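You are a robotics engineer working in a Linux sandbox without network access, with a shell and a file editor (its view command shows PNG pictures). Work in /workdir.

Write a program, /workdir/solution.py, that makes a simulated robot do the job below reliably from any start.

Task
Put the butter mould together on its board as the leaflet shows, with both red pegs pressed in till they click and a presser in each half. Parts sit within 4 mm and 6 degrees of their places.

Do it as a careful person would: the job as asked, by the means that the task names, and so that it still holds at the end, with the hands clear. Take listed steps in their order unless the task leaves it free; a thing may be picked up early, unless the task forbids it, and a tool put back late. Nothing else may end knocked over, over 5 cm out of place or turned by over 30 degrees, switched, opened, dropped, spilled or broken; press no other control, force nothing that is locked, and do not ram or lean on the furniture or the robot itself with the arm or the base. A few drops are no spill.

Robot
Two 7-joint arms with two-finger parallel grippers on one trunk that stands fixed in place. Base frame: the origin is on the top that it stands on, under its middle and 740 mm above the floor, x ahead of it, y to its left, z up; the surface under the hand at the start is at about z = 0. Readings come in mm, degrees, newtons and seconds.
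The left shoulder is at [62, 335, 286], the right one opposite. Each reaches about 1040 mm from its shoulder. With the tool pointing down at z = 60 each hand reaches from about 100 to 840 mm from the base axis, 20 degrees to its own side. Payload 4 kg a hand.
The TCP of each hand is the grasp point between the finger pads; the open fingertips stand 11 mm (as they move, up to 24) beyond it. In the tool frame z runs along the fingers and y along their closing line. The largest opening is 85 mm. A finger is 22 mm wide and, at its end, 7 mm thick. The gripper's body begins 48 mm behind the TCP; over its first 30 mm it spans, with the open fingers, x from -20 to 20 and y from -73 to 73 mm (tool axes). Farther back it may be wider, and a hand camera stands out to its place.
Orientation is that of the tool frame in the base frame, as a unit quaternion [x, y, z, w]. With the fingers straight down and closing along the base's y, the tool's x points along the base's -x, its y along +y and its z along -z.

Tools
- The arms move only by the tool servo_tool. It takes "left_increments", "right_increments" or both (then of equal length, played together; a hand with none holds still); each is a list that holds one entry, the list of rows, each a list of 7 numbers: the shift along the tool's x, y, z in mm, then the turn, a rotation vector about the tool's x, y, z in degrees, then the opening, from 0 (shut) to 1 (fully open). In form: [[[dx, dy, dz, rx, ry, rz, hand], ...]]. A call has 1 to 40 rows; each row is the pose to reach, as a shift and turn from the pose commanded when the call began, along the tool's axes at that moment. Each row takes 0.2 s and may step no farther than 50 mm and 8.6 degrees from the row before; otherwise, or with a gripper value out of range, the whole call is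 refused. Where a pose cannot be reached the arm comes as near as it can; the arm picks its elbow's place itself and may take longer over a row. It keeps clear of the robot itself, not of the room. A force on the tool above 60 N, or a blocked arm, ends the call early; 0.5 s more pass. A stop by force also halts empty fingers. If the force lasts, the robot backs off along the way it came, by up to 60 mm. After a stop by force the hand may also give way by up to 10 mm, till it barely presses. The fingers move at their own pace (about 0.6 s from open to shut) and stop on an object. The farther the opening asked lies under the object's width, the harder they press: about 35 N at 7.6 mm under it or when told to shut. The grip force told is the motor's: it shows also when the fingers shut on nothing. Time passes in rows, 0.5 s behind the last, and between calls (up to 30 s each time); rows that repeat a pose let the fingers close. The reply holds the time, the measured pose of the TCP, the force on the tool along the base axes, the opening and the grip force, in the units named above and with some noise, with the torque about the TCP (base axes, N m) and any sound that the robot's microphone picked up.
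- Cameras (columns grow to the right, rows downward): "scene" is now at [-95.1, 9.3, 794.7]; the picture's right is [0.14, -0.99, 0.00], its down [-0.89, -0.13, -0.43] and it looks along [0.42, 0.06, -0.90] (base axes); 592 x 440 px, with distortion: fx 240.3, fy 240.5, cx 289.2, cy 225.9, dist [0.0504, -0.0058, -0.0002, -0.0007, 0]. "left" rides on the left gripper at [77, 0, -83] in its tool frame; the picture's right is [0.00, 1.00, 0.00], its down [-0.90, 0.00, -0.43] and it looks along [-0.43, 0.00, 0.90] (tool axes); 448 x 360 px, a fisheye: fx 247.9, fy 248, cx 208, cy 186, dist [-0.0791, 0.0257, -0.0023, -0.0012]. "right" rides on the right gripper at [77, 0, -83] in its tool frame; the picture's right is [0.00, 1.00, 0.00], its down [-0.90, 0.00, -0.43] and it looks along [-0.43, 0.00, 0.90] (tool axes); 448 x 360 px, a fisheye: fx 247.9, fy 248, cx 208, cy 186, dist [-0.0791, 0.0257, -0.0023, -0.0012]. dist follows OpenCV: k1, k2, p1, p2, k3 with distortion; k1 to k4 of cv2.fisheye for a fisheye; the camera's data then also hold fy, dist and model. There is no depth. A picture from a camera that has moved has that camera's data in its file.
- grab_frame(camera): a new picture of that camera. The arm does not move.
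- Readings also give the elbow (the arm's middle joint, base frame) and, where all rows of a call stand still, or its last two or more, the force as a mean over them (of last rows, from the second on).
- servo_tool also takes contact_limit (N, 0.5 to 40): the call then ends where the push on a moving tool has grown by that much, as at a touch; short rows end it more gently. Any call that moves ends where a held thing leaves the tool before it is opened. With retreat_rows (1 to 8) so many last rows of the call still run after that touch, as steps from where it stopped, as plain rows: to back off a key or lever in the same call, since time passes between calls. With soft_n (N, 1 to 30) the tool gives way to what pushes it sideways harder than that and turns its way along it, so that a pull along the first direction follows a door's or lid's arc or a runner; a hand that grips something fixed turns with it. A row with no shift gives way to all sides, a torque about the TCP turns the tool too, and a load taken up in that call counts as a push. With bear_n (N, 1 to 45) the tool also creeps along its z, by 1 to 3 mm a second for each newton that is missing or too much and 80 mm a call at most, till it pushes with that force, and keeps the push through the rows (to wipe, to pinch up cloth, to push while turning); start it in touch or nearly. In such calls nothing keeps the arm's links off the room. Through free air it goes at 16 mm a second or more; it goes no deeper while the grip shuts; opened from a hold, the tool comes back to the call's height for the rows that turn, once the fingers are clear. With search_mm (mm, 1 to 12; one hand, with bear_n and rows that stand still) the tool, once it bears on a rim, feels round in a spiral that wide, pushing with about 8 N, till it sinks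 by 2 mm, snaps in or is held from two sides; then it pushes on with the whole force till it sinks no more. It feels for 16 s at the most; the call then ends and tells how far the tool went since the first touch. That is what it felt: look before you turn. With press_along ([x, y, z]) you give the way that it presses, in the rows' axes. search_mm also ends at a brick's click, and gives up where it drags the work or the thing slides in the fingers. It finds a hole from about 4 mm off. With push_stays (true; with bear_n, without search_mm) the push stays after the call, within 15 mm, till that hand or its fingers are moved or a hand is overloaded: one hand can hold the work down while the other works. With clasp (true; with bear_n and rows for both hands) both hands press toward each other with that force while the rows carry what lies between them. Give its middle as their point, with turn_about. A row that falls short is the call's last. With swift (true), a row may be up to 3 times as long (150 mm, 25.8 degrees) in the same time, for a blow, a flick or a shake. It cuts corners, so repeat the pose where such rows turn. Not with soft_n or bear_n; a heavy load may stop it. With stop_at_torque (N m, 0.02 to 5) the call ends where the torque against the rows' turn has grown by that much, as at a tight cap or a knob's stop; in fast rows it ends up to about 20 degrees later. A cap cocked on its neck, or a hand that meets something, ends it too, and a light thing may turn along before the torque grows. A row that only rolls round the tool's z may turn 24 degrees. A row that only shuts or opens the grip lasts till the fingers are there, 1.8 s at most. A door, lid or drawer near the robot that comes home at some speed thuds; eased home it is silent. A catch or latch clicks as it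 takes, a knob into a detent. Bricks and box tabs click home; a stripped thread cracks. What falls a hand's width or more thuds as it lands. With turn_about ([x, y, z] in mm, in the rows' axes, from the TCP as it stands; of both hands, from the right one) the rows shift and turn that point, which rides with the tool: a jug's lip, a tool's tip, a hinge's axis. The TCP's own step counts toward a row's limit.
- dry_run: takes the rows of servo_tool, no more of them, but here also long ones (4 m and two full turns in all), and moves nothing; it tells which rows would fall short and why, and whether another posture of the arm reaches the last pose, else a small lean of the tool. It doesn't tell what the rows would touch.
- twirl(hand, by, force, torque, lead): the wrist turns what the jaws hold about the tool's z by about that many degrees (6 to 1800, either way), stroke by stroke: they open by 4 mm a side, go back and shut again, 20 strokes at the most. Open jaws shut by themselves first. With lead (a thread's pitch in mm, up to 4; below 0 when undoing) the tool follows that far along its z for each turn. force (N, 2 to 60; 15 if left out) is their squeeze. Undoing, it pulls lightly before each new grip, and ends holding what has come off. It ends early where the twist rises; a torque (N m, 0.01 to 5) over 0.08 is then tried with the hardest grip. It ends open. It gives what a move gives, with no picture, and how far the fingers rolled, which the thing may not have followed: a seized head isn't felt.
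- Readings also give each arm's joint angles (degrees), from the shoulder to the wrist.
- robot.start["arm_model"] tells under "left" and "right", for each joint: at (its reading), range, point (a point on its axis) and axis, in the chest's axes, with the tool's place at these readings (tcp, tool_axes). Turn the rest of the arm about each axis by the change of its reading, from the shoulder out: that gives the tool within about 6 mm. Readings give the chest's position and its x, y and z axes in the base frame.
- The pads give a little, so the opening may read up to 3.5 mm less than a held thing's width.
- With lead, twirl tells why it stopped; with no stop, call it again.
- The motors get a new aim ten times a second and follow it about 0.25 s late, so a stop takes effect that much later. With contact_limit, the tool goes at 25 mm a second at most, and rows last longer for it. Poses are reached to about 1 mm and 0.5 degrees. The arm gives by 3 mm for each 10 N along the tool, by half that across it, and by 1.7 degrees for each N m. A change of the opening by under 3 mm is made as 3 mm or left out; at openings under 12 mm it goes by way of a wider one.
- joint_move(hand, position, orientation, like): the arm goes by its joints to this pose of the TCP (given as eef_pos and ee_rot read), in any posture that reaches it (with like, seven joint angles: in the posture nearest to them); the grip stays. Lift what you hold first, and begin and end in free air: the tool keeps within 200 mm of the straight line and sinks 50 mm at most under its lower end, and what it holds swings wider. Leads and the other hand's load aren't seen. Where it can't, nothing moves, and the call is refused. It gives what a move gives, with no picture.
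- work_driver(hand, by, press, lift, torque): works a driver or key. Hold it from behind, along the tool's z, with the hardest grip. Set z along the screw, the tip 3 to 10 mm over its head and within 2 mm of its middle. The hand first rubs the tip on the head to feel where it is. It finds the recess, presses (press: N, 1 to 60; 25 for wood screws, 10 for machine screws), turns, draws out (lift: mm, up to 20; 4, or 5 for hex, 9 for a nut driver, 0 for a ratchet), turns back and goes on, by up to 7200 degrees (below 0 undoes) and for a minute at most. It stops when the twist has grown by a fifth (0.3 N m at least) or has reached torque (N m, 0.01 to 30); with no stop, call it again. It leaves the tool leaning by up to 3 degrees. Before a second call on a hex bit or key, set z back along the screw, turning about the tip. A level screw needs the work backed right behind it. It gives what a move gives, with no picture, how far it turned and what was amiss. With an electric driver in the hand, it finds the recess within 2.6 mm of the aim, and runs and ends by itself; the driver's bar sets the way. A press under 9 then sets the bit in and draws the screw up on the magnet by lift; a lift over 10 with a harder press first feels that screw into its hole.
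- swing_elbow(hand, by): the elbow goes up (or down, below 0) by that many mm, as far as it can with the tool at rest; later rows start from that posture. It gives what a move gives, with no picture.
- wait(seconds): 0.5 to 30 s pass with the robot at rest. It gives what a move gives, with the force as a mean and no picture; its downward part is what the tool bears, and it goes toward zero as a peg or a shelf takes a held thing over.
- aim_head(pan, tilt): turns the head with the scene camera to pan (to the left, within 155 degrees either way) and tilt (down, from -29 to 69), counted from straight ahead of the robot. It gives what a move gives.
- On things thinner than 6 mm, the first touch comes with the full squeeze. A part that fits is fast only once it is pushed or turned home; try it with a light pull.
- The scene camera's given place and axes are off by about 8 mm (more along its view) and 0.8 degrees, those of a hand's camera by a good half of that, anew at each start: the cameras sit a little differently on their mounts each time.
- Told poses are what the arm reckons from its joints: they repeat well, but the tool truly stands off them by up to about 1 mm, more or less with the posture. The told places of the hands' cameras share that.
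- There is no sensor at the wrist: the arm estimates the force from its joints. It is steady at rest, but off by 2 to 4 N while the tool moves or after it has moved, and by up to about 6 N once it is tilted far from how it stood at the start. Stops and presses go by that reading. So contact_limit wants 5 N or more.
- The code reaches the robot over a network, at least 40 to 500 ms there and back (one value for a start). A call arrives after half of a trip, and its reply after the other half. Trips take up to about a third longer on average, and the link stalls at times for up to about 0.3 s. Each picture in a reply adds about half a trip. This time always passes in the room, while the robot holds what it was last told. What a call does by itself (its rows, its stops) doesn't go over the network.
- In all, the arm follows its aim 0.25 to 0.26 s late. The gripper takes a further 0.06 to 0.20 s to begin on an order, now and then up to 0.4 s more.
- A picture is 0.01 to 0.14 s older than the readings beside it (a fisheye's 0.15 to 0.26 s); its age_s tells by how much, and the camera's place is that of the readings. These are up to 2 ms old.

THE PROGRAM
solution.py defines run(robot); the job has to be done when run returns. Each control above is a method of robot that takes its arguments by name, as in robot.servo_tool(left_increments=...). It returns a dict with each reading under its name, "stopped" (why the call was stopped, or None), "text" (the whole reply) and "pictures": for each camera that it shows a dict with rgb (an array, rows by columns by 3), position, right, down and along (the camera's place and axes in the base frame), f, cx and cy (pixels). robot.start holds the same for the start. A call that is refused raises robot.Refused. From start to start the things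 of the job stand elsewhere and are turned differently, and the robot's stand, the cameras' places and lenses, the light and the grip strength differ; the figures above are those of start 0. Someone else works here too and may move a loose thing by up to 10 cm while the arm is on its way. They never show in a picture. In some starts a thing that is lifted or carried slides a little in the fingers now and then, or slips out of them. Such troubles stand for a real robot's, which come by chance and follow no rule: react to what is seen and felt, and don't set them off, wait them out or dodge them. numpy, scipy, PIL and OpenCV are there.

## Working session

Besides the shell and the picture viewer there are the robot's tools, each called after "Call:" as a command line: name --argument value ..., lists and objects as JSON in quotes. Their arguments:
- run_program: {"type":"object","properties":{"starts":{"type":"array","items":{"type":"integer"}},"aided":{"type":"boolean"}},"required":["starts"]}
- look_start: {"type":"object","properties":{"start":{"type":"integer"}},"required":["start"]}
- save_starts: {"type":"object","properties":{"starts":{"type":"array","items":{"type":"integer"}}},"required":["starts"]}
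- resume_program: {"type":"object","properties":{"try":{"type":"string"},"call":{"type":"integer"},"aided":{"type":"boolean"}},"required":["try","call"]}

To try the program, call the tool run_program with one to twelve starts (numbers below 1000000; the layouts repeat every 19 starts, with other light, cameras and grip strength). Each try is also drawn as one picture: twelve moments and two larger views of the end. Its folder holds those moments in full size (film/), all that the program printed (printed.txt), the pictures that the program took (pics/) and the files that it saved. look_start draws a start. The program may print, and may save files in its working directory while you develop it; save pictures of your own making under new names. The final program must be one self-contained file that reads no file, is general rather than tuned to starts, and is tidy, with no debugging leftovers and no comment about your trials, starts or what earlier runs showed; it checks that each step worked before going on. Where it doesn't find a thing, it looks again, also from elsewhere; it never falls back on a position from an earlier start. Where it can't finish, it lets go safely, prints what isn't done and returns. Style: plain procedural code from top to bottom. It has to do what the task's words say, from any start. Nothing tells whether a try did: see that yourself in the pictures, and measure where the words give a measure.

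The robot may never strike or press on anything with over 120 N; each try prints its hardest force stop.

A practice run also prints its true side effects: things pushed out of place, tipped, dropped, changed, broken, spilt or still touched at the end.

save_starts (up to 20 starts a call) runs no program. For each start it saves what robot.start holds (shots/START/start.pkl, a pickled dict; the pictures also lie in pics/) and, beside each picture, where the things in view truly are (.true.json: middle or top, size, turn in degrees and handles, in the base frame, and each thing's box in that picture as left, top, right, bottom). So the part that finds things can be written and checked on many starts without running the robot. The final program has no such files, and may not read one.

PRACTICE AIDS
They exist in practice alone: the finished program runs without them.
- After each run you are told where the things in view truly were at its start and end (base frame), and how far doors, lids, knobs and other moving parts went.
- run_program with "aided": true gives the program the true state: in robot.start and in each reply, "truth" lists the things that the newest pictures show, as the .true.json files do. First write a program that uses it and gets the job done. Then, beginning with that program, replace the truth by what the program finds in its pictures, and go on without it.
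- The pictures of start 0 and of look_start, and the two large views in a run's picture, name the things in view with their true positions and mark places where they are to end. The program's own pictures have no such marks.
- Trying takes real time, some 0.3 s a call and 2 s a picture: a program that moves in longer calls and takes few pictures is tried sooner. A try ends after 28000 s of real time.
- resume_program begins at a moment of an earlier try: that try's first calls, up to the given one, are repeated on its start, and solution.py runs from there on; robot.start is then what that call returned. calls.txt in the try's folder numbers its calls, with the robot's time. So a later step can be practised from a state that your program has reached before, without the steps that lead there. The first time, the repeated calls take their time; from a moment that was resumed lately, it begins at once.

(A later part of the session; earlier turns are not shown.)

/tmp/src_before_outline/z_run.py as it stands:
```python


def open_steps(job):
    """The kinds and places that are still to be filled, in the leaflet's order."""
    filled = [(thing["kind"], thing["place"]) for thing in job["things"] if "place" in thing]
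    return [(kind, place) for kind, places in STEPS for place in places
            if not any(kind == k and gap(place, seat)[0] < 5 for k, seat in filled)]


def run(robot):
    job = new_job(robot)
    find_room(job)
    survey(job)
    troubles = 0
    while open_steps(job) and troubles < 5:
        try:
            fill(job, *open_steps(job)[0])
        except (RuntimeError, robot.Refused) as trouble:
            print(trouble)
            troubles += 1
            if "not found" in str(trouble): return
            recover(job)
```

```bash
cd /workdir; ls; wc -l src/*; cat dev/build.sh; cat src/a_head.py src/b_shapes.py
```

```text
dev
pics
runs
shots
solution.py
src
start0
    70 src/a_head.py
   169 src/b_shapes.py
   179 src/c_vision.py
    76 src/d_table.py
   200 src/d_zfind.py
   212 src/e_arms.py
   154 src/f_motion.py
   318 src/g_survey.py
   193 src/h_plan.py
   293 src/i_work.py
    74 src/z_run.py
  1938 total
cd /workdir && cat src/[a-z]*_*.py dev/dbg.py > solution.py && python3 -c "import solution" && rm -rf __pycache__ && wc -l solution.py
"""Puts the butter mould together on its board, in the leaflet's order.

Every part is found by fitting the edges of its shape to the cameras' pictures: before it is taken,
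while it is held, over its place and after it is let go. Lengths are mm, angles degrees, and a pose
is a 4 x 4 matrix in the base frame.
"""
import re

import cv2
import numpy as np
from scipy.optimize import least_squares
from scipy.spatial import cKDTree
from scipy.spatial.transform import Rotation

HANDS = ("left", "right")
X, Y, Z = np.eye(3)
OPEN = 85.0  # the gripper's largest opening
SAFE_HEIGHT = 125.0  # over everything on the table but the leaflet


# ---------------------------------------------------------------- poses

def pose(position=(0, 0, 0), rotation=np.eye(3)):
    T = np.eye(4)
    T[:3, :3], T[:3, 3] = rotation, position
    return T


def turn(axis, degrees):
    return pose(rotation=Rotation.from_rotvec(np.asarray(axis, float) * degrees, degrees=True).as_matrix())


def flat(x, y, z=0.0, yaw=0.0):
    return pose((x, y, z)) @ turn(Z, yaw)


def inv(T):
    return pose(-T[:3, :3].T @ T[:3, 3], T[:3, :3].T)


def apply(T, points):
    return np.asarray(points, float) @ T[:3, :3].T + T[:3, 3]


def twist(T):
    """The shift and the rotation vector of a pose, as six numbers."""
    return np.r_[T[:3, 3], Rotation.from_matrix(T[:3, :3]).as_rotvec(degrees=True)]


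def untwist(six):
    return pose(six[:3]) @ turn(six[3:6], 1.0)


def gap(A, B):
    """The distance and the angle between two poses."""
    six = twist(inv(A) @ B)
    return np.linalg.norm(six[:3]), np.linalg.norm(six[3:])


def near(A, B, distance, angle):
    return max(np.divide(gap(A, B), (distance, angle))) < 1


def yaw_of(T):
    return np.degrees(np.arctan2(T[1, 0], T[0, 0]))


def unit(v):
    return v / (np.linalg.norm(v, axis=-1, keepdims=True) + 1e-12)


# ---------------------------------------------------------------- shapes
# An edge is (from, to, normal of one face, normal of the other, is a crease). A solid is a box
# (low corner, high corner) or an upright cylinder (x, y, radius, bottom, top).

def slab_edges(profile, half):
    """A profile in x and z (anticlockwise), drawn out along y."""
    corners = [np.array([x, 0.0, z]) for x, z in profile]
    normals = [unit(np.cross(b - a, Y)) * -1 for a, b in zip(corners, corners[1:] + corners[:1])]
    edges = []
    for i, a in enumerate(corners):
        b = corners[(i + 1) % len(corners)]
        edges.append((a - half * Y, a + half * Y, normals[i - 1], normals[i], True))
        edges += [(a + s * half * Y, b + s * half * Y, normals[i], s * Y, True) for s in (-1, 1)]
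    return edges


def box_edges(length, width, bottom, top):
    h = length / 2
    return slab_edges([(-h, bottom), (h, bottom), (h, top), (-h, top)], width / 2)


def turned_edges(profile, x=0.0, sides=24):
    """A profile in radius and z (the solid on its left), turned about an upright axis."""
    angles = np.arange(sides + 1) * 2 * np.pi / sides
    spokes = np.column_stack([np.cos(angles), np.sin(angles), 0 * angles])
    middles = unit(spokes[:-1] + spokes[1:])
    steps = np.diff(np.array(profile, float), axis=0)
    edges = []
    for k in range(sides):
        normals = [[unit(dz * middles[j] - dr * Z) for dr, dz in steps] for j in (k - 1, k)]
        ring = [[x * X + r * spokes[j] + z * Z for r, z in profile] for j in (k, k + 1)]
        for i, (dr, dz) in enumerate(steps):
            if abs(dz) > 3:
                edges.append((ring[0][i], ring[0][i + 1], normals[0][i], normals[1][i], False))
            if i and normals[1][i - 1] @ normals[1][i] < 0.95:
                edges.append((ring[0][i], ring[1][i], normals[1][i - 1], normals[1][i], True))
    return edges


def hole_edges(x, radius, z):
    return turned_edges([(radius + 1, z), (radius, z), (radius - 1, z - 1)], x, 16)


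def notched(length, height, notches, depth, bevel):
    """The profile of a board with notches (middle, width) in its lower edge, and its boxes in x and z."""
    profile, boxes, x = [(-length / 2, 0)], [(-length / 2, depth, length / 2, height)], -length / 2
    for middle, width in notches:
        a, b = middle - width / 2, middle + width / 2
        profile += [(a - bevel, 0), (a, bevel), (a, depth), (b, depth), (b, bevel), (b + bevel, 0)]
        boxes.append((x, 0, a, depth + 1))
        x = b
    boxes.append((x, 0, length / 2, depth + 1))
    return profile + [(length / 2, 0), (length / 2, height), (-length / 2, height)], boxes


def shape(edges, boxes, cylinders=(), wood=None, step=2.0):
    """Points along the edges and on the faces, with the solids that hide them."""
    rows = []
    for a, b, n1, n2, crease in edges:
        count = max(1, int(np.linalg.norm(b - a) / step))
        rows += [np.r_[a + (b - a) * (k + 0.5) / count, unit(b - a), n1, n2, crease] for k in range(count)]
    rows = np.array(rows).reshape(-1, 13)
    boxes, cylinders = np.array(boxes, float).reshape(-1, 2, 3), np.array(cylinders, float).reshape(-1, 5)
    hulls = np.concatenate([boxes, np.array([[(x - r, y - r, z0), (x + r, y + r, z1)]
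                                             for x, y, r, z0, z1 in cylinders]).reshape(-1, 2, 3)])
    low, high = hulls[:, 0].min(0), hulls[:, 1].max(0)
    tries = np.random.default_rng(0).uniform(low, high, (600, 3))
    within = [((tries > a + 1) & (tries < b - 1)).all(1) for a, b in boxes] \
        + [(np.hypot(*(tries[:, :2] - (x, y)).T) < r - 1) & (tries[:, 2] > z0 + 1) & (tries[:, 2] < z1 - 1)
           for x, y, r, z0, z1 in cylinders]
    return dict(body=tries[np.any(within, axis=0)][:40], points=rows[:, :3], along=rows[:, 3:6], n1=rows[:, 6:9], n2=rows[:, 9:12], crease=rows[:, 12] > 0,
                boxes=boxes, cylinders=cylinders, hulls=hulls, low=low, high=high, middle=(low + high) / 2,
                radius=np.linalg.norm(high - low) / 2, girths=np.sqrt(((high - low) ** 2).sum() - (high - low) ** 2) / 2, wood=wood)


def block(length, width, bottom, top, x=0.0, y=0.0):
    return (x - length / 2, y - width / 2, bottom), (x + length / 2, y + width / 2, top)


def board_shape(length, thickness, height, notches, depth, wood, notches_up=False, extra=()):
    profile, boxes = notched(length, height, notches, depth, 2.2)
    if notches_up:
        profile = [(x, height - z) for x, z in profile[::-1]]
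        boxes = [(x0, height - z1, x1, height - z0) for x0, z0, x1, z1 in boxes]
    return shape(slab_edges(profile, thickness / 2) + list(extra),
                 [((x0, -thickness / 2, z0), (x1, thickness / 2, z1)) for x0, z0, x1, z1 in boxes], wood=wood)


BOARD_TOP, PLATE_TOP, WALL_TOP = 20.0, 35.0, 76.0
END_X, SIDE_Y, HALF_X, PEG_SHAFT = 75.2, 32.0, 34.6, 67.5
TABLE = np.array([850.0, 1250.0])
SLOTS = [(-SIDE_Y, 12.8), (SIDE_Y, 12.8)]
CLEATS = [block(32, 8, 18, 27, x, y) for x in (-40, 40) for y in (-43, 43)] \
    + [block(9, 18, 18, 27, x, y) for x in (-106, 106) for y in (-SIDE_Y, SIDE_Y)]
CROCK = [(0, 0), (42, 0), (57, 30), (58, 65), (47, 95), (0, 105)]
SHAPES = {
    "board": shape(box_edges(240, 140, 0, BOARD_TOP) + hole_edges(-END_X, 4.8, BOARD_TOP)
                   + hole_edges(END_X, 4.8, BOARD_TOP), [block(240, 140, 0, BOARD_TOP)] + CLEATS,
                   wood="pine", step=3.0),
    "plate": shape(box_edges(125, 51, 0, 15), [block(125, 51, 0, 15)], wood="light"),
    "side": board_shape(200, 12, 56, [(-END_X, 22.8), (0, 10.8), (END_X, 22.8)], 28.5, "light", notches_up=True),
    "end": board_shape(108, 22, 56, SLOTS, 28.5, "dark", extra=hole_edges(0, 6.3, 56)),
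    "divider": board_shape(108, 10, 41, SLOTS, 13.5, "dark"),
    "peg": shape(turned_edges([(0, 0), (3, 0), (4, 2), (4, PEG_SHAFT), (7.5, PEG_SHAFT), (9, 69.3), (9, 85), (6, 88),
                               (0, 88)]),
                 [], [(0, 0, 4, 0, 70), (0, 0, 9, 68.5, 85), (0, 0, 6.5, 84, 88)], wood="red"),
    "presser": shape(box_edges(57, 50, 0, 14)
                     + turned_edges([(7, 14), (7, 45.5), (12.2, 50.3), (12.2, 63.2), (7, 68), (0, 68)]),
                     [block(57, 50, 0, 14)], [(0, 0, 7, 13, 68), (0, 0, 12.2, 50.3, 63.2)], wood="light"),
    "rack": shape(box_edges(140, 156, 0, 8), [block(140, 156, 0, 8)]
                  + [block(40, 6, 7, 20, 0, y + s * 9.5) for y in (-52, 0, 52) for s in (-1, 1)], wood="brown", step=3.0),
    "crock": shape(turned_edges(CROCK), [], [(0, 0, 50, 0, 95), (0, 0, 59, 25, 75), (0, 0, 14, 90, 119)], wood="glaze"),
    "leaflet": shape(box_edges(420, 0.2, 0, 297), [block(420, 0.2, 0, 297)], step=5.0),
    "block": shape(box_edges(40, 90, 0, 46), [block(40, 90, 0, 46)], wood="brown"),
}
# The board's colour is judged on its rim, which the mould leaves bare.
SHAPES["board"]["body"] = np.random.default_rng(0).permutation(
    [(x, y, 16.0) for x in range(-110, 111, 20) for y in (-62, 62)] + [(x, y, 16.0) for x in (-113, 113) for y in range(-49, 50, 14)])

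# The leaflet's steps, with the places of their parts on the board.
STEPS = [("plate", [flat(0, 0, BOARD_TOP)]),
         ("side", [flat(0, y, BOARD_TOP) for y in (-SIDE_Y, SIDE_Y)]),
         ("end", [flat(x, 0, BOARD_TOP, 90) for x in (-END_X, END_X)]),
         ("divider", [flat(0, 0, PLATE_TOP, 90)]),
         ("peg", [flat(x, 0, WALL_TOP - PEG_SHAFT) for x in (-END_X, END_X)]),
         ("presser", [flat(x, 0, PLATE_TOP) for x in (-HALF_X, HALF_X)])]
ENTRY = {"plate": 9.0, "side": 15.0, "end": 56.0, "divider": 41.0, "peg": PEG_SHAFT, "presser": 41.0}  # how deep each goes in


def finger_reach(width):
    """How far the fingertips stand beyond the TCP at this opening."""
    return 11.0 + 54.0 * (np.sqrt(1 - ((width / 2 - 5.1) / 57.15) ** 2) - 0.756)


def gripper_outline(width):
    """The gripper's palm, pads and links, a little too large; its x points back along the tool and its z to the camera."""
    back, y = -finger_reach(width), width / 2
    swing = np.arcsin((y - 5.1) / 57.15)
    inner, outer = (back + 44.7, y + 7.6), (back + 51.2, y + 25.5)
    elbow = (83.2 - 31.8 * np.sin(0.59 - swing), 30.6 + 31.8 * np.cos(0.59 - swing))
    links = [((76.7, 12.7), inner, 7, 20), (elbow, outer, 8.5, 14.5), (outer, inner, 7, 9), (inner, (back + 21, y + 9), 7, 9)]
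    boxes = [((61, -45, -30), (150, 45, 30))] + [((back - 1, a, -12), (back + 39, b, 12))
                                                 for a, b in ((y - 0.3, y + 8.3), (-y - 8.3, -y + 0.3))]
    return shape([], boxes, [(x, side * y, radius, -half, half) for a, b, radius, half in links for side in (-1, 1)
                             for x, y in np.linspace(a, b, int(np.hypot(*np.subtract(a, b)) / radius) + 1)])


def ray_entries(form, T, origin, rays, shrink=0.0):
    """How far along each ray it first enters the shape; infinite where it misses."""
    o, d = apply(inv(T), origin), rays @ T[:3, :3]
    d = np.where(np.abs(d) < 1e-9, 1e-9, d)
    first = np.full(len(d), np.inf)
    to_middle = form["middle"] - o
    close = to_middle @ to_middle - (d @ to_middle) ** 2 < form["radius"] ** 2
    d, spans = d[close], []
    for low, high in form["boxes"]:
        a, b = (low + shrink - o) / d, (high - shrink - o) / d
        spans.append((np.minimum(a, b).max(1), np.maximum(a, b).min(1)))
    for x, y, radius, bottom, top in form["cylinders"]:
        c, flat_square = o[:2] - (x, y), (d[:, :2] ** 2).sum(1)
        middle = -(d[:, :2] @ c) / flat_square
        square = middle ** 2 - (c @ c - (radius - shrink) ** 2) / flat_square
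        half = np.sign(square) * np.sqrt(np.abs(square))
        a, b = (bottom + shrink - o[2]) / d[:, 2], (top - shrink - o[2]) / d[:, 2]
        spans.append((np.maximum(middle - half, np.minimum(a, b)), np.minimum(middle + half, np.maximum(a, b))))
    first[close] = np.min([np.where((a < b) & (b > 0), a, np.inf) for a, b in spans], axis=0)
    return first
```

```bash
cd /workdir; cat src/i_work.py
```

```text
# ---------------------------------------------------------------- taking a part

def feel_to(job, hand, T, step=15.0, limit=8.0):
    """Moves till the tool touches something. Gives how far it stays short of T."""
    stopped = glide(job, hand, [T], step=step, contact_limit=limit)
    return gap(job["tool"][hand], T)[0] if stopped else 0.0


def holding(job, hand):
    return -5.0 < job["width"][hand] - job["held"][hand]["width"] < 3.0


def held_pose(job, hand):
    return job["tool"][hand] @ job["held"][hand]["in_hand"]


def held_grip(job, hand):
    return dict(pose=inv(job["held"][hand]["in_hand"]), width=job["held"][hand]["width"])


def look_at_load(job, hand):
    """Takes a picture, and measures in it how the part sits in the fingers: as it did, slid down, or anyhow."""
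    view, tool, others = look(job, hand), job["tool"][hand], solids(job)
    if not holding(job, hand):
        raise RuntimeError("the part is no longer in the fingers")
    kind, T, closing = job["held"][hand]["kind"], held_pose(job, hand), tool[:3, 1]
    along = unit(np.cross(closing, T[:3, 2] if abs(closing @ T[:3, 2]) < 0.7 else -tool[:3, 2]))
    frame = pose(tool[:3, 3], np.column_stack([along, closing, np.cross(along, closing)]))
    slack = np.array([8, 1, 8, 1.5, 8, {"presser": 15, "peg": 0}.get(kind, 1)])
    fit = lambda T, slack: fit_pose(alone(kind), T, [view], others, slack, axes=frame[:3, :3])
    fits = [fit(T, np.minimum(slack, limit)) for limit in ((0.5, 1, 0.5, 1, 0.15, 15), (0.3, 1, 8, 1, 0.15, 15), slack)]
    fits = [(T, quality + favour) for (T, quality), favour in zip(fits, (0.09, 0.05, 0.0))]
    if max(quality for _, quality in fits) < 0.72:
        slides = [frame @ pose((x, 0, z)) @ turn(Y, angle) @ inv(frame) @ T for x in range(-14, 15, 2)
                  for z in range(-16, 9, 2) for angle in range(-24, 25, 3)]
        fits += [fit(T, slack) for T in best_poses(SHAPES[kind], np.array(slides), [view], [depth_image(view, others)], 4, 3.0)]
    T, quality = max(fits, key=lambda fit: fit[1])
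    if quality < 0.45:
        raise RuntimeError(f"the {kind} isn't seen in the fingers")
    job["held"][hand]["in_hand"] = inv(tool) @ T
    view["hiders"].append((SHAPES[kind], T))
    return view


def come_down(job, plan, opening, anchor):
    """Brings the fingers down to a thing as planned, looking for the anchor (the thing, or the board
    that it sits on) on the way. Gives how far a touch stops them short of their place."""
    thing, hand, grip = plan["thing"], plan["hand"], plan["grip"]
    planned, up = thing["pose"], way_up(plan["over"])
    top = apply(planned, SHAPES[thing["kind"]]["points"])[:, 2].max()
    sink = 3.0 if 0 < grip["width"] < 10 else 0.0  # for a lying peg's shaft the tips go down till they touch
    job["tried"][hand].append(planned @ grip["pose"])
    travel(job, hand, plan["over"], plan["above"], opening, [plan["below"]])
    for height in (top + 15 - lowest(posed_balls(hand_balls(opening), planned @ grip["pose"]))[0], -sink):
        if not relocate(job, anchor, [look(job, hand)]):
            job["doubted"].append(anchor)
            raise RuntimeError(f"the {anchor['kind']} isn't where it was")
        if not near(planned, thing["pose"], 7, 5):
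            raise RuntimeError(f"the {anchor['kind']} has been moved")
        tool = thing["pose"] @ grip["pose"]
        feel_to(job, hand, shifted(tool, (job["aim"][hand][2, 3] - tool[2, 3] - 6) * up))
        short = feel_to(job, hand, shifted(tool, height * up))
        if short > 3:
            return short + height
    return short


def take(job, plan):
    """Grips a thing as planned and lifts it."""
    thing, hand, grip = plan["thing"], plan["hand"], plan["grip"]
    if come_down(job, plan, grip["width"] + SPARE, thing) > 3:
        job["doubted"].append(thing)
        raise RuntimeError(f"the fingers met something on their way to the {thing['kind']}")
    set_opening(job, hand, 0.0)
    forget(job, thing)
    job["held"][hand] = dict(kind=thing["kind"], in_hand=inv(grip["pose"]), width=grip["width"])
    if not holding(job, hand):
        raise RuntimeError(f"the fingers didn't get hold of the {thing['kind']}")
    lift(job, hand)
    look_at_load(job, hand)


def lift(job, hand):
    """Raises the hand till all that it carries is over the things on the table. After a press it takes two moves."""
    for _ in range(2):
        aim = job["aim"][hand]
        rise, up = SAFE_HEIGHT + 3 - lowest(posed_balls(riding_balls(job, hand), aim))[0], way_up(aim)
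        if rise > 3:
            up = Z if job["held"][hand] or np.linalg.norm(up) > 2 else up
            glide(job, hand, [shifted(aim, rise * share * up) for share in (0.1, 0.25, 1)], step=max(rise / 5, 5), leeway=30.0)


def let_go(job, hand, T):
    """Opens the fingers a little and rises. The part should stay at T, which is in doubt till it is seen."""
    thing, width = dict(kind=job["held"][hand]["kind"], pose=T), job["held"][hand]["width"]
    job["held"][hand] = None
    job["things"].append(thing)
    job["doubted"].append(thing)
    set_opening(job, hand, width + SPARE)
    lift(job, hand)
    return thing


def hand_over(job, giver, seconds):
    """The other hand takes the part over in the air with one of these grips. False if none will do."""
    taker, kind = other(giver), job["held"][giver]["kind"]
    for second in beside(held_grip(job, giver), seconds)[::1 + len(seconds) // 30]:
        place = meeting(job, {giver: held_grip(job, giver), taker: second})
        if place:
            break
    else:
        return False
    T, goals = place
    travel(job, giver, T @ held_grip(job, giver)["pose"], goals[giver][0], beyond=[goals[giver][1]])
    look_at_load(job, giver)
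    tool = held_pose(job, giver) @ second["pose"]
    travel(job, taker, tool @ pose(-DRAWN_BACK * Z), goals[taker][1], second["width"] + 2 * SPARE, may_park=False)
    look_at_load(job, giver)
    tool = held_pose(job, giver) @ second["pose"]
    feel_to(job, taker, tool @ pose(-35 * Z))
    if feel_to(job, taker, tool) < 4:
        set_opening(job, taker, 0.0)
        job["held"][taker] = dict(kind=kind, in_hand=inv(second["pose"]), width=second["width"])
    taken = job["held"][taker] and holding(job, taker)
    leaver = giver if taken else taker
    width, job["held"][leaver] = (job["held"][leaver] or second)["width"], None
    set_opening(job, leaver, width + SPARE)
    glide(job, leaver, [job["aim"][leaver] @ pose(-DRAWN_BACK * Z)], step=15.0)
    if not taken:
        raise RuntimeError(f"the {taker} hand didn't get hold of the {kind}")
    look_at_load(job, taker)
    return True


def come_over(job, hand, targets):
    """Carries the held part over the target that is easiest to come to, and gives that one; None if there is none."""
    way = delivery(job, hand, job["held"][hand]["kind"], targets, held_grip(job, hand))
    if "target" in way:
        job["tried"][hand].append(way["target"] @ held_grip(job, hand)["pose"])
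        travel(job, hand, way["over"], way["above"], beyond=[way["below"]])
    return way.get("target")


def carry(job, hand, wanted):
    """The tool's pose that puts the held part at the wanted pose."""
    return wanted @ inv(held_pose(job, hand)) @ job["aim"][hand]


def put_down(job, hand, rest, onward=None):
    """Lays the held part on a clear place of the table, turned about the upright from the pose rest;
    with onward, only so that it can be brought from there to one of those targets. False if it can't."""
    kind = job["held"][hand]["kind"]
    rest = pose(-apply(rest, SHAPES[kind]["middle"]) * (1, 1, 0) - apply(rest, SHAPES[kind]["points"])[:, 2].min() * Z) @ rest
    for T in [flat(*spot, yaw) @ rest for spot in free_spots(job, kind) for yaw in range(0, 360, 90)]:
        if "target" in delivery(job, hand, kind, [T], held_grip(job, hand)) \
                and (onward is None or "hand" in direct_plan(job, dict(kind=kind, pose=T), onward)):
            come_over(job, hand, [T])
            feel_to(job, hand, shifted(carry(job, hand, T), 20 * Z))
            feel_to(job, hand, shifted(carry(job, hand, T), -10 * Z), step=3.0, limit=6.0)
            let_go(job, hand, T)
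            return True
    return False


def lay_aside(job, hand):
    """Frees a hand: its part goes to a clear place, upright or as it is held, else gently down where it is."""
    if not (put_down(job, hand, np.eye(4)) or put_down(job, hand, held_pose(job, hand))):
        height = lowest(posed_balls(riding_balls(job, hand), job["aim"][hand]))[0]
        feel_to(job, hand, shifted(job["aim"][hand], -(height + 10) * Z), step=5.0, limit=6.0)
        let_go(job, hand, held_pose(job, hand))


# ---------------------------------------------------------------- setting it in

GIVE = 0.24  # a little less than the arm yields for each newton, so that easing off never pulls
# A part that stays more than this over its seat stands on something.
STUCK = {"plate": 4.5, "side": 3.5, "end": 4.5, "divider": 4.5, "peg": PEG_SHAFT - 12, "presser": 5.0}


def line_up(job, hand, place):
    """Brings the held part to just over the way into its place. Gives its seat on the board, None if out of reach."""
    board, kind = board_of(job), job["held"][hand]["kind"]
    for _ in range(4):
        planned = board["pose"]
        target = come_over(job, hand, [planned @ place @ S for S in symmetries(kind)])
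        if target is None:
            return None
        seat = inv(planned) @ target
        for height in (22.0, 8.0, 6.0, 6.0, 6.0):
            if not relocate(job, board, [look_at_load(job, hand)]):
                job["doubted"].append(board)
                raise RuntimeError("the board isn't where it was")
            if not near(planned, board["pose"], 8, 5):
                break
            wanted = shifted(board["pose"] @ seat, (ENTRY[kind] + height) * Z)
            off = twist(inv(wanted) @ held_pose(job, hand))
            if height < 8 and np.hypot(*off[:2]) < 1.5 and np.linalg.norm(off[3:]) < 1.5:
                return seat
            if feel_to(job, hand, carry(job, hand, wanted)) > 3:
                break
        lift(job, hand)
    job["doubted"].append(board)
    raise RuntimeError(f"the {kind} can't be lined up with its place")


def press_down(job, hand, forces, aside=np.zeros(3), **options):
    """Bears straight down with one force after the other till something clicks, and eases off."""
    clicks = job["clicks"]
    for force in forces:
        if job["clicks"] == clicks:
            down = (job["aim"][hand][:3, :3].T @ -Z).tolist()
            glide(job, hand, [shifted(job["aim"][hand], aside)], step=1.0, rest=9, bear_n=force, press_along=down, **options)
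            job["aim"][hand] = shifted(job["tool"][hand], -GIVE * job["force"][hand][2] * Z)
    glide(job, hand, [job["tool"][hand]], step=5.0, leeway=30.0)


def set_in(job, hand, seat):
    """Lowers the lined-up part into its seat. Gives how far it stays over it."""
    board, kind = board_of(job), job["held"][hand]["kind"]
    target = board["pose"] @ seat
    home, over = carry(job, hand, target), lambda: held_pose(job, hand)[2, 3] - target[2, 3]
    outward = 2.0 * unit(board["pose"][:3, :2] @ seat[:2, 3]) * (kind == "side")
    way = [outward + (over() - 3) * Z, outward + 12.5 * Z, 10 * Z] if outward.any() else [(over() - 3) * Z]
    glide(job, hand, [shifted(home, shift) for shift in way + [-7 * Z]], step=3.0, contact_limit=7.0)
    if over() > 1.5:
        press_down(job, hand, [13])
    for slide in (2.5, -5.0):
        if kind == "side" and over() > 1.6:  # one end stands on a cleat
            press_down(job, hand, [10], slide * target[:3, 0])
    if over() > STUCK[kind]:
        press_down(job, hand, [13], search_mm=4)
    if kind == "peg" and over() < STUCK[kind]:
        press_down(job, hand, [20, 25, 25, 30])
    return over()


def press_peg(job, peg):
    """Presses a peg that stands in its hole home with the shut fingertips."""
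    board, clicks = board_of(job), job["clicks"]
    plan = best_plan(job, peg, pressing_grips())
    if "hand" not in plan:
        raise RuntimeError("no hand can press the peg")
    hand, home = plan["hand"], flat(*peg["place"][:2, 3], WALL_TOP - PEG_SHAFT, yaw_of(peg["place"]))
    if not come_down(job, plan, 0.0, board):
        feel_to(job, hand, board["pose"] @ home @ plan["grip"]["pose"], step=3.0)
    press_down(job, hand, [20, 26, 32, 38, 45, 45])
    over = (job["tool"][hand] @ inv(plan["grip"]["pose"]))[2, 3] - (board["pose"] @ home)[2, 3]
    if job["clicks"] == clicks and abs(over) > 2.5:
        job["doubted"].append(peg)
        raise RuntimeError("the peg didn't click")
    peg.update(place=home, pose=board["pose"] @ home, locked=True)
    lift(job, hand)


def fill(job, kind, place):
    """One attempt to bring a part of this kind into its place, or at least nearer to that."""
    board, hand = board_of(job), next((hand for hand in HANDS if job["held"][hand]), None)
    if hand and (job["held"][hand]["kind"] != kind or rider_at(job, kind, place)):
        return lay_aside(job, hand)
    if rider_at(job, kind, place):
        return press_peg(job, rider_at(job, kind, place))
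    targets = [board["pose"] @ place @ S for S in symmetries(kind)]
    if hand is None:
        loose = [thing for thing in of_kind(job, kind) if "place" not in thing]
        plan = min([direct_plan(job, thing, targets) for thing in loose], key=cost_of)
        if plan["cost"] > TIGHT:
            plan = min([fallen_plan(job, thing, targets) for thing in loose], key=cost_of)
        if "hand" not in plan:
            job["doubted"] += loose
            raise RuntimeError(f"no hand can take the {kind}")
        hand = plan["hand"]
        take(job, plan)
    seat = line_up(job, hand, place)
    if seat is None:
        seconds = takers(job, other(hand), kind, targets)
        if not (hand_over(job, hand, [grip for grip in seconds if grip["cost"] < ROUNDABOUT])
                or (kind != "peg" and put_down(job, hand, np.eye(4), targets)) or hand_over(job, hand, seconds)):
            raise RuntimeError(f"the {kind} can't be brought to its place")
        return
    clicks, over = job["clicks"], set_in(job, hand, seat)
    if over > STUCK[kind]:
        job["doubted"].append(board)
        raise RuntimeError(f"the {kind} doesn't go in")
    locked = kind != "peg" or job["clicks"] > clicks
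    seat = seat if locked else shifted(seat, max(over, 4.0) * Z)
    thing = let_go(job, hand, board["pose"] @ seat)
    view = look(job, hand)
    if not (relocate(job, board, [view]) and is_seated(job, thing, seat, [view])):
        raise RuntimeError(f"the {kind} isn't seen in its seat")
    job["doubted"].pop()
    thing.update(place=seat, pose=board["pose"] @ seat, locked=locked)
```

```bash
cd /workdir; cat src/f_motion.py src/z_run.py src/h_plan.py
```

```text
# ---------------------------------------------------------------- moving

DOWN = pose(rotation=np.diag([-1.0, 1.0, -1.0]))


def note(job, reply):
    """Keeps the readings of a reply."""
    for hand in HANDS:
        if hand + "_eef_pos" in reply:
            job["tool"][hand] = pose(reply[hand + "_eef_pos"], Rotation.from_quat(reply[hand + "_ee_rot"]).as_matrix())
            job["joints"][hand] = np.array(reply[hand + "_joint angles"], float)
            job["width"][hand] = float(reply[hand + "_width"])
            job["force"][hand] = np.array(reply[hand + "_ft_force"], float)
    job["clicks"] += bool(re.search("heard:.*(click|snap)", reply["text"]))
    return reply


def rows_through(start, poses, step):
    """The poses of the rows that lead through these poses, none farther than step from the last."""
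    rows, last = [], start
    for k, T in enumerate(poses):
        if k + 1 < len(poses) and near(last, poses[k + 1], step, 7.5):
            continue
        six = twist(inv(last) @ T)
        count = int(max(np.divide(gap(last, T), (step, 7.5)))) + 1
        rows += [last @ untwist(six * (j + 1) / count) for j in range(count)]
        last = T
    return rows


def increments(job, hand, rows):
    start = inv(job["aim"][hand])
    return {hand + "_increments": [[[*map(float, twist(start @ T)), float(job["opening"][hand] / OPEN)] for T in rows]]}


def glide(job, hand, poses, opening=None, step=40.0, rest=1, leeway=5.0, **options):
    """Moves the tool through the poses. Gives why it was stopped, or None. Without servo options it
    is a fault to be stopped, or to end more than the leeway off."""
    if opening is not None:
        job["opening"][hand] = float(np.clip(opening, 0, OPEN))
    rows = rows_through(job["aim"][hand], poses, step)
    rows += rows[-1:] * rest
    while rows:
        count = next((k for k, T in enumerate(rows[:40]) if gap(job["aim"][hand], T)[1] > 150), 40)
        reply = note(job, job["robot"].servo_tool(**increments(job, hand, rows[:count]), **options))
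        aim, tool, rows = rows[:count][-1], job["tool"][hand], rows[count:]
        astray = reply["stopped"] or not near(aim, tool, 5, 3) and "it fell short"
        job["aim"][hand] = aim @ untwist(twist(inv(aim) @ tool) * (1.0 if astray else 0.0 if options else 0.35))
        if not options and (reply["stopped"] or not near(aim, tool, leeway, 0.6 * leeway)):
            raise RuntimeError(f"the {hand} arm didn't get there ({astray})")
        if astray:
            return astray
    return None


def set_opening(job, hand, opening):
    glide(job, hand, [job["aim"][hand]], opening, rest=2, leeway=30.0)


def reachable(job, hand, poses):
    """Asks the robot whether the tool can pass through these poses from where it is."""
    return "short" not in job["robot"].dry_run(**increments(job, hand, poses))["text"]


def move_by_joints(job, hand, joints, T):
    reply = note(job, job["robot"].joint_move(
        hand=hand, position=T[:3, 3].tolist(), orientation=Rotation.from_matrix(T[:3, :3]).as_quat().tolist(),
        like=joints.tolist()))
    job["aim"][hand] = job["tool"][hand]
    if reply["stopped"]:
        raise RuntimeError(f"the {hand} arm was stopped ({reply['stopped']})")


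def riding_balls(job, hand):
    """The hand's balls, with those of what it holds."""
    balls, held = hand_balls(job["width"][hand]), job["held"][hand]
    return np.vstack([balls, part_balls(held["kind"], held["in_hand"])]) if held else balls


def travel(job, hand, T, goal, opening=None, beyond=(), may_park=True):
    """Takes the tool to T in the posture goal along a clear path. The other arm first makes way,
    also for the postures that come beyond."""
    start, balls = job["joints"][hand], riding_balls(job, hand)
    path = route(job, hand, start, goal, balls)
    if path is not None and may_park:
        make_way(job, other(hand), np.vstack([path, *beyond]))
    path = route(job, hand, start, goal, balls, arm_balls(job, other(hand), job["joints"][other(hand)])[0])
    if path is None:
        raise RuntimeError(f"no clear way for the {hand} arm")
    ahead = list(zip(path[1:], list(forward(job["arms"][hand], path)[2][1:-1]) + [T]))
    while ahead:
        count = next((k for k, (_, tool) in enumerate(ahead[:35]) if gap(job["aim"][hand], tool)[1] > 140), 35)
        tools = [tool for _, tool in ahead[:count]]
        if reachable(job, hand, tools):
            glide(job, hand, tools, opening, step=32.0 if job["held"][hand] else 45.0, rest=int(count >= len(ahead)))
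        else:
            count = 10
            move_by_joints(job, hand, *ahead[:count][-1])
        ahead = ahead[count:]
    if np.abs(job["joints"][hand] - goal)[3:].max() > 25:
        move_by_joints(job, hand, goal, T)
    if opening not in (None, job["opening"][hand]):
        set_opening(job, hand, opening)


def station(job, hand, bearing, radius, height, roll):
    """A tool pose about the arm's shoulder, fingers down; bearing counts outward from straight ahead."""
    x, y, _ = job["arms"][hand]["shoulder"]
    return flat(x, y, height, bearing * np.sign(y)) @ flat(radius, 0, 0, 180 + roll) @ DOWN


def best_posture(job, hand, T, balls):
    """The best clear posture with the tool at T, or None."""
    if tool_clearance(job, T, balls)[0] < 10:
        return None
    joints, cost = postures(job["arms"][hand], T)
    if len(joints):
        cost = np.where(link_clearance(job, hand, joints) > 10, cost, np.inf)
    return joints[cost.argmin()] if np.isfinite(cost).any() else None


def route(job, hand, start, goal, balls, partner=None):
    """A clear path of joint angles, if need be by way of a posture near the shoulder. None without one."""
    path = leg(job, hand, start, goal, balls, partner)
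    stations = [station(job, hand, bearing, 230, 300, roll) for bearing in (0, -40, 40, -75, 80) for roll in (0, -90, 90)]
    for T in stations if path is None else []:
        between = best_posture(job, hand, T, balls)
        first = None if between is None else leg(job, hand, start, between, balls, partner)
        second = None if first is None else leg(job, hand, between, goal, balls, partner)
        if second is not None:
            return np.vstack([first, second[1:]])
    return path


def make_way(job, hand, path):
    """Folds this arm away if it is near the joint path that the other arm is going to take."""
    swept = arm_balls(job, other(hand), path[::-1][::len(path) // 12 + 1])
    swept[:, 10:, 3] += 45.0 * bool(job["held"][other(hand)])
    rooms = lambda joints: np.array([min(ball_clearance(swept, link).min(), 110)
                                     for link in np.split(arm_balls(job, hand, joints)[0], (5, 10))])
    merit = lambda joints: rooms(joints).min() + rooms(joints).mean()
    now, balls, options = job["joints"][hand], riding_balls(job, hand), []
    if rooms(now).min() > 60:
        return
    least = merit(now) + 5
    for T in [station(job, hand, bearing, 240, 300, roll) for bearing in range(-75, 151, 25) for roll in (-90, 0, 90)]:
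        joints = best_posture(job, hand, T, balls)
        if joints is not None and merit(joints) > least:
            options.append((np.abs(joints - now)[[0, 6]] @ (0.15, 0.05) - merit(joints), T, joints))
    partner = arm_balls(job, other(hand), job["joints"][other(hand)])[0]
    for _, T, joints in sorted(options, key=lambda option: option[0]):
        if leg(job, hand, now, joints, balls, partner) is not None:
            return travel(job, hand, T, joints, may_park=False)


# ---------------------------------------------------------------- the whole job

ATTEMPTS = 14  # for one step


def open_steps(job):
    """The kinds and places that are still to be done, in the leaflet's order."""
    return [(kind, place) for kind, places in STEPS for place in places
            if not (rider_at(job, kind, place) or {}).get("locked")]


def recover(job, unload=False):
    """After a mishap: a hand that has lost its part notes where, both go up and, with unload, lay their parts aside."""
    for hand in HANDS:
        job["aim"][hand] = job["tool"][hand]
        if job["held"][hand] and not holding(job, hand):
            job["doubted"].append(dict(kind=job["held"][hand]["kind"], pose=held_pose(job, hand)))
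            job["held"][hand] = None
            set_opening(job, hand, job["width"][hand] + SPARE)
        lift(job, hand)
        if job["held"][hand] and unload:
            lay_aside(job, hand)


def work_on(job):
    """Finds what isn't known, and attempts the next step. True once the whole mould has been looked over."""
    while job["doubted"]:
        look_again(job, job["doubted"][-1])
        job["doubted"].pop()
    if any(missing(job, kind) for kind in PARTS):
        survey(job)
    if not open_steps(job):
        look_again(job, board_of(job))
        return not open_steps(job)
    fill(job, *open_steps(job)[0])
    return False


def assemble(job):
    """Works on till the mould is whole, or till one step has failed too often."""
    fewest, attempts, mishap = len(open_steps(job)), 0, False
    while attempts < ATTEMPTS:
        try:
            if mishap:
                recover(job, unload=attempts % 5 == 4)
            mishap = False
            if work_on(job):
                return
        except (RuntimeError, job["robot"].Refused) as trouble:
            print(f"Trouble: {trouble}.")
            mishap = True
        attempts += 1
        if len(open_steps(job)) < fewest:
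            fewest, attempts, job["tried"] = len(open_steps(job)), 0, {hand: [] for hand in HANDS}
    raise TimeoutError("too many attempts have failed")


def run(robot):
    job = new_job(robot)
    try:
        find_room(job)
        assemble(job)
        return print("The mould is together.")
    except (LookupError, TimeoutError, robot.Refused) as reason:
        print(f"Giving up: {reason}.")
    for _ in range(3 * ("room" in job)):
        try:
            recover(job, unload=True)
            break
        except (RuntimeError, robot.Refused) as trouble:
            print(f"Trouble in letting go: {trouble}.")
    print("Not done:", ", ".join(kind for kind, _ in open_steps(job)) or "the last check")


# ---------------------------------------------------------------- choosing the grip
# A grip is a dict with the tool's pose in the part's frame, the width between the fingers and a cost.

# To set a part in: its width, the lowest that the fingertips go, where along it they may be, and the
# directions in which they may close (0 is across the part).
GRIPS = {"plate": (51.0, 2.5, (0,), (0, 180)), "side": (12.0, 26.0, (-18, 18), (0, 180)),
         "end": (22.0, 29.0, (0,), (0, 180)), "divider": (10.0, 17.0, (0,), (0, 180)),
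         "peg": (18.0, 70.5, (0,), range(0, 360, 30)), "presser": (24.0, 47.0, (0,), range(0, 360, 45))}
# To pick it up however it lies: a point between the pads, their closing line (None on a round piece) and the width.
PINCHES = {
    "plate": [((x, 0, 7.5), Y, 51) for x in (-45, -25, 0, 25, 45)]
    + [((x, y, 7.5), Z, 15) for x in (-48, 48) for y in (-13, 13)],
    "side": [((x, 0, 28), Z, 56) for x in (-50, -35, -20, 20, 35, 50)]
    + [((x, 0, z), Y, 12) for x in (-50, -22, 22, 50) for z in (12, 44)]
    + [((x, 0, 15), Y, 12) for x in (-88, 88)] + [((x, 0, 43), X, 13.4) for x in (-93.3, 93.3)],
    "end": [((x, 0, 28), Z, 56) for x in (-46, 46)] + [((x, 0, z), Y, 22) for x in (-45, 45) for z in (12, 44)]
    + [((0, 0, 12), Y, 22)],
    "divider": [((x, 0, 20.5), Z, 41) for x in (-46, 46)] + [((x, 0, z), Y, 10) for x in (-45, 45) for z in (10, 30)]
    + [((0, 0, 10), Y, 10)],
    "peg": [((0, 0, z), None, 8) for z in (10, 25, 40)] + [((0, 0, 77), None, 18)],
    "presser": [((0, y, 7), X, 57) for y in (-13, 0, 13)] + [((x, 0, 7), Y, 50) for x in (-16, 0, 16)]
    + [((x, y, 7), Z, 14) for x, y in ((-21, 0), (21, 0), (0, -19), (0, 19))] + [((0, 0, 56), None, 24)],
}
LEANS = (0, 14, -14, 27, -27, 38, -38)
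SPARE = 12.0  # how much wider than a part the fingers open
DRAWN_BACK = 75.0  # how far a hand stays back before it takes a part from the other
TIGHT = 100.0  # the cost of a way on which the hand may graze something
ROUNDABOUT = 250.0  # the cost of a grip that has to be changed once more


def grip_at(tips, closing, up, lean, width, cost=0.0):
    """The grip whose fingers come down as far as the point tips, leaning about their closing line."""
    height = 12 * np.cos(np.radians(lean)) + 11 * np.sin(np.radians(abs(lean)))
    frame = pose(tips + height * up, np.column_stack([np.cross(closing, up), closing, up]))
    return dict(pose=frame @ DOWN @ turn(Y, lean) @ pose((0, 0, 12 - finger_reach(width))), width=width,
                cost=cost + 0.7 * abs(lean))


def seating_grips(kind):
    width, tips, places, spins = GRIPS[kind]
    return [grip_at(x * X + tips * Z, turn(Z, spin)[:3, 1], Z, lean, width) for lean in LEANS for x in places for spin in spins]


def pressing_grips():
    """The shut fingertips, or their lower edge, on a peg's head."""
    return [dict(pose=flat(0, 0, SHAPES["peg"]["high"][2], spin) @ DOWN @ turn(Y, lean)
                 @ pose((9 * np.sign(lean), 0, -finger_reach(0))), width=0.0, cost=1.5 * abs(lean))
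            for lean in LEANS for spin in range(0, 360, 30)]


def way_up(tool):
    """The shift for each mm of rise that doesn't move the fingers along their closing line."""
    up = Z - tool[:3, 1] * tool[2, 1]
    return up / max(up[2], 0.01)


def pinches(job, thing):
    """The grips that come from above to a thing as it lies, each as deep as there is room."""
    T, form, found = thing["pose"], SHAPES[thing["kind"]], []
    for point, line, width in PINCHES[thing["kind"]]:
        line = unit(np.cross(Z, T[2, :3] + 1e-6 * X)) if line is None else line
        up, slope, balls = unit(T[2, :3] - line * (line @ T[2, :3])), abs(line @ T[2, :3]), hand_balls(width + SPARE)
        for closing, lean in [(way * line, lean) for way in (-1, 1) for lean in LEANS + (50, -50) if slope < 0.8]:
            cost = 17 + 30 * slope + 0.4 * max(np.linalg.norm(point - form["middle"]) - 50, 0)
            grips = [grip_at(point - depth * up, closing, up, lean, width, cost - depth) for depth in (12, 9, 6.5, 4.5, 3, 2)]
            tools = np.array([[T @ shifted(grip["pose"], rise * up) for grip in grips] for rise in (0, 12, 25, 45)])
            free = box_clearance(posed_balls(balls, tools), [(T, *hull) for hull in form["hulls"]]).reshape(4, -1).min(0) > 1
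            free &= lowest(posed_balls(hand_balls(width), tools[0])) > 1.5
            clear = tool_clearance(job, tools[0], np.vstack([balls, hand_balls(width)]), [thing]).clip(None, 1.5)
            if (free & (clear > -4)).any():
                found.append(grips[np.where(free, clear, -9).argmax()])
    return found


def access(job, hand, kind, T, grip, skip=()):
    """How the hand comes down to hold a part that is at T: a dict with the cost, the pose over it
    and the postures there and at the part. None if it can't. What was tried in vain costs more."""
    arm, tool, width = job["arms"][hand], T @ grip["pose"], grip["width"]
    joints, cost = postures(arm, tool) if tool[2, 2] < -0.55 else ([], [])
    if not len(joints):
        return None
    load, balls = part_balls(kind, inv(grip["pose"])), np.vstack([hand_balls(width), hand_balls(width + SPARE)])
    rise = SAFE_HEIGHT + 5 - lowest(posed_balls(np.vstack([load, balls]), tool))[0]
    tools = np.array([shifted(tool, height * way_up(tool)) for height in (0, 10, 25, 50, 80, rise)])
    clear = tool_clearance(job, tools, balls, skip)
    if clear.min() < -4 or clear[-1] < 4 or tool_clearance(job, tools[-1], load, skip)[0] < -10:
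        return None
    above, reached = follow(arm, joints, tools[-1], 8)
    room = np.minimum(link_clearance(job, hand, joints), link_clearance(job, hand, above))
    cost += 2 * np.maximum(12 - joint_room(arm, above), 0) + np.maximum(40 - np.minimum(joints, above)[:, 3], 0)
    cost += 2 * max(9 - clear.min(), 0) + np.interp(clear.min(), (-4, 0, 1.5), (1.4 * TIGHT, TIGHT, 0))
    cost += sum(5 + 15 * (np.abs(earlier - tool) < (0.3, 0.3, 0.3, 15)).all() for earlier in job["tried"][hand])
    cost[~reached | (room < 10) | (joint_room(arm, above) < 3)] = np.inf
    best = cost.argmin()
    return dict(cost=cost[best], over=tools[-1], above=above[best], below=joints[best]) if cost[best] < np.inf else None


def delivery(job, hand, kind, targets, grip, skip=()):
    """The access to the target that is easiest to come to with this grip, with that target; its cost is infinite without one."""
    best, now = dict(cost=np.inf), job["joints"][hand][6] if job["held"][hand] else 0.0
    for T in targets:
        way = access(job, hand, kind, T, grip, skip)
        if way:
            best = min(best, dict(way, target=T, cost=way["cost"] + 0.02 * abs(way["above"][6] - now)), key=cost_of)
    return best


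def cost_of(option):
    return option["cost"]


def best_plan(job, thing, grips, onward=lambda hand, grip: 0.0):
    """The access to a thing, with its hand and grip, that costs least, counting what it costs to go on from there."""
    best = dict(cost=np.inf)
    for grip in sorted(grips, key=cost_of):
        for hand in HANDS:
            way = grip["cost"] + 4 < best["cost"] and access(job, hand, thing["kind"], thing["pose"], grip, [thing])
            if way and grip["cost"] + way["cost"] + 1 < best["cost"]:
                best = min(best, dict(way, thing=thing, hand=hand, grip=grip,
                                      cost=grip["cost"] + way["cost"] + onward(hand, grip)), key=cost_of)
    return best


def direct_plan(job, thing, targets):
    return best_plan(job, thing, seating_grips(thing["kind"]),
                     lambda hand, grip: delivery(job, hand, thing["kind"], targets, grip, [thing])["cost"])


def takers(job, hand, kind, targets, skip=()):
    """The grips with which this hand may take a part over, at a high cost if it then can't bring it to a target."""
    return [dict(grip, cost=grip["cost"] + min(delivery(job, hand, kind, targets, grip, skip)["cost"], ROUNDABOUT))
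            for grip in seating_grips(kind)]


def beside(grip, others):
    """Those of the other grips that leave room for a hand with this one, the best first."""
    swept = lambda grip: posed_balls(hand_balls(grip["width"] + SPARE),
                                     [grip["pose"] @ pose(-back * Z) for back in (0, 30)]).reshape(1, -1, 4)
    rooms = [ball_clearance(swept(second), swept(grip)[0])[0] for second in others]
    return sorted([dict(second, cost=second["cost"] + 4 * max(25 - room, 0)) for second, room in zip(others, rooms)
                   if room > 5], key=cost_of)


def fallen_plan(job, thing, targets):
    """A plan that picks a thing up anyhow, so that it can be brought to a target or else given to the other hand."""
    kind = thing["kind"]
    seconds = {hand: takers(job, other(hand), kind, targets, [thing]) for hand in HANDS}
    return best_plan(job, thing, seating_grips(kind) + pinches(job, thing), lambda hand, grip: min(
        [delivery(job, hand, kind, targets, grip, [thing])["cost"]] + [50 + second["cost"] for second in beside(grip, seconds[hand])]))


def meeting(job, grips):
    """Where a part can be held so that each hand has its grip on it. Gives the part's pose, and each
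    arm's postures there and drawn back; None without such a place."""
    tools = [grips[hand]["pose"] for hand in HANDS]
    wrists, middle = [apply(T, -250 * Z) for T in tools], (tools[0] + tools[1])[:3, 3] / 2
    across = unit(wrists[0] - wrists[1])
    ahead = unit(np.cross(across, (wrists[0] + wrists[1]) / 2 - middle + (0.1, 0.2, 0.3)))
    frame = pose(middle, np.column_stack([ahead, across, np.cross(ahead, across)]))
    board = board_of(job)["pose"][:2, 3]
    spots = [(x, y, z, yaw, pitch) for x in (250, 330, 410, 490) for y in (-160, -80, 0, 80, 160) for z in (190, 240, 300, 380)
             for yaw in (0, -30, 30) for pitch in (0, -30, -60, -90, 30, 90, 180)]
    spots.sort(key=lambda s: s[2] + 0.3 * abs(s[0] - 370) + 0.3 * abs(s[1]) + abs(s[3]) + 0.7 * abs(s[4])
               + max(200 - np.hypot(*(board - s[:2])), 0))
    for x, y, z, yaw, pitch in spots[:900]:
        T, goals = flat(x, y, z, yaw) @ turn(Y, pitch) @ inv(frame), {}
        for hand in HANDS:
            tool, balls = T @ grips[hand]["pose"], riding_balls(job, hand)
            there = best_posture(job, hand, tool, balls) if lowest(posed_balls(balls, tool))[0] > SAFE_HEIGHT - 10 else None
            if there is not None:
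                back, reached = follow(job["arms"][hand], there, tool @ pose(-DRAWN_BACK * Z), 8)
                if reached[0] and joint_room(job["arms"][hand], np.vstack([there, back])).min() > 8 \
                        and best_posture(job, hand, tool @ pose(-DRAWN_BACK * Z), hand_balls(OPEN)) is not None:
                    goals[hand] = there, back[0]
            if hand not in goals:
                break
        else:
            left, right = [arm_balls(job, hand, goals[hand][0]) for hand in HANDS]
            if min(ball_clearance(left[:, :10], right[0]), ball_clearance(right[:, :10], left[0])) > 30:
                return T, goals
    return None


def free_spots(job, kind):
    """Clear places on the table, those nearest to the middle first."""
    cells = cells_in(job["table"], 30.0)
    balls = np.column_stack([cells + 10 * Z, np.full(len(cells), SHAPES[kind]["radius"] + 15)])[:, None]
    boxes = job["room"] + [(T, form["low"], form["high"]) for form, T in solids(job)]
    clear = np.minimum(box_clearance(balls, boxes), ball_clearance(balls, trunk_balls(job)) - 20)
    cells = cells[(clear > 0) & inside(job["table"], cells, 130)]
    return cells[np.argsort(np.linalg.norm(cells - (300, 0, 0), axis=1))][:90:3]
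```

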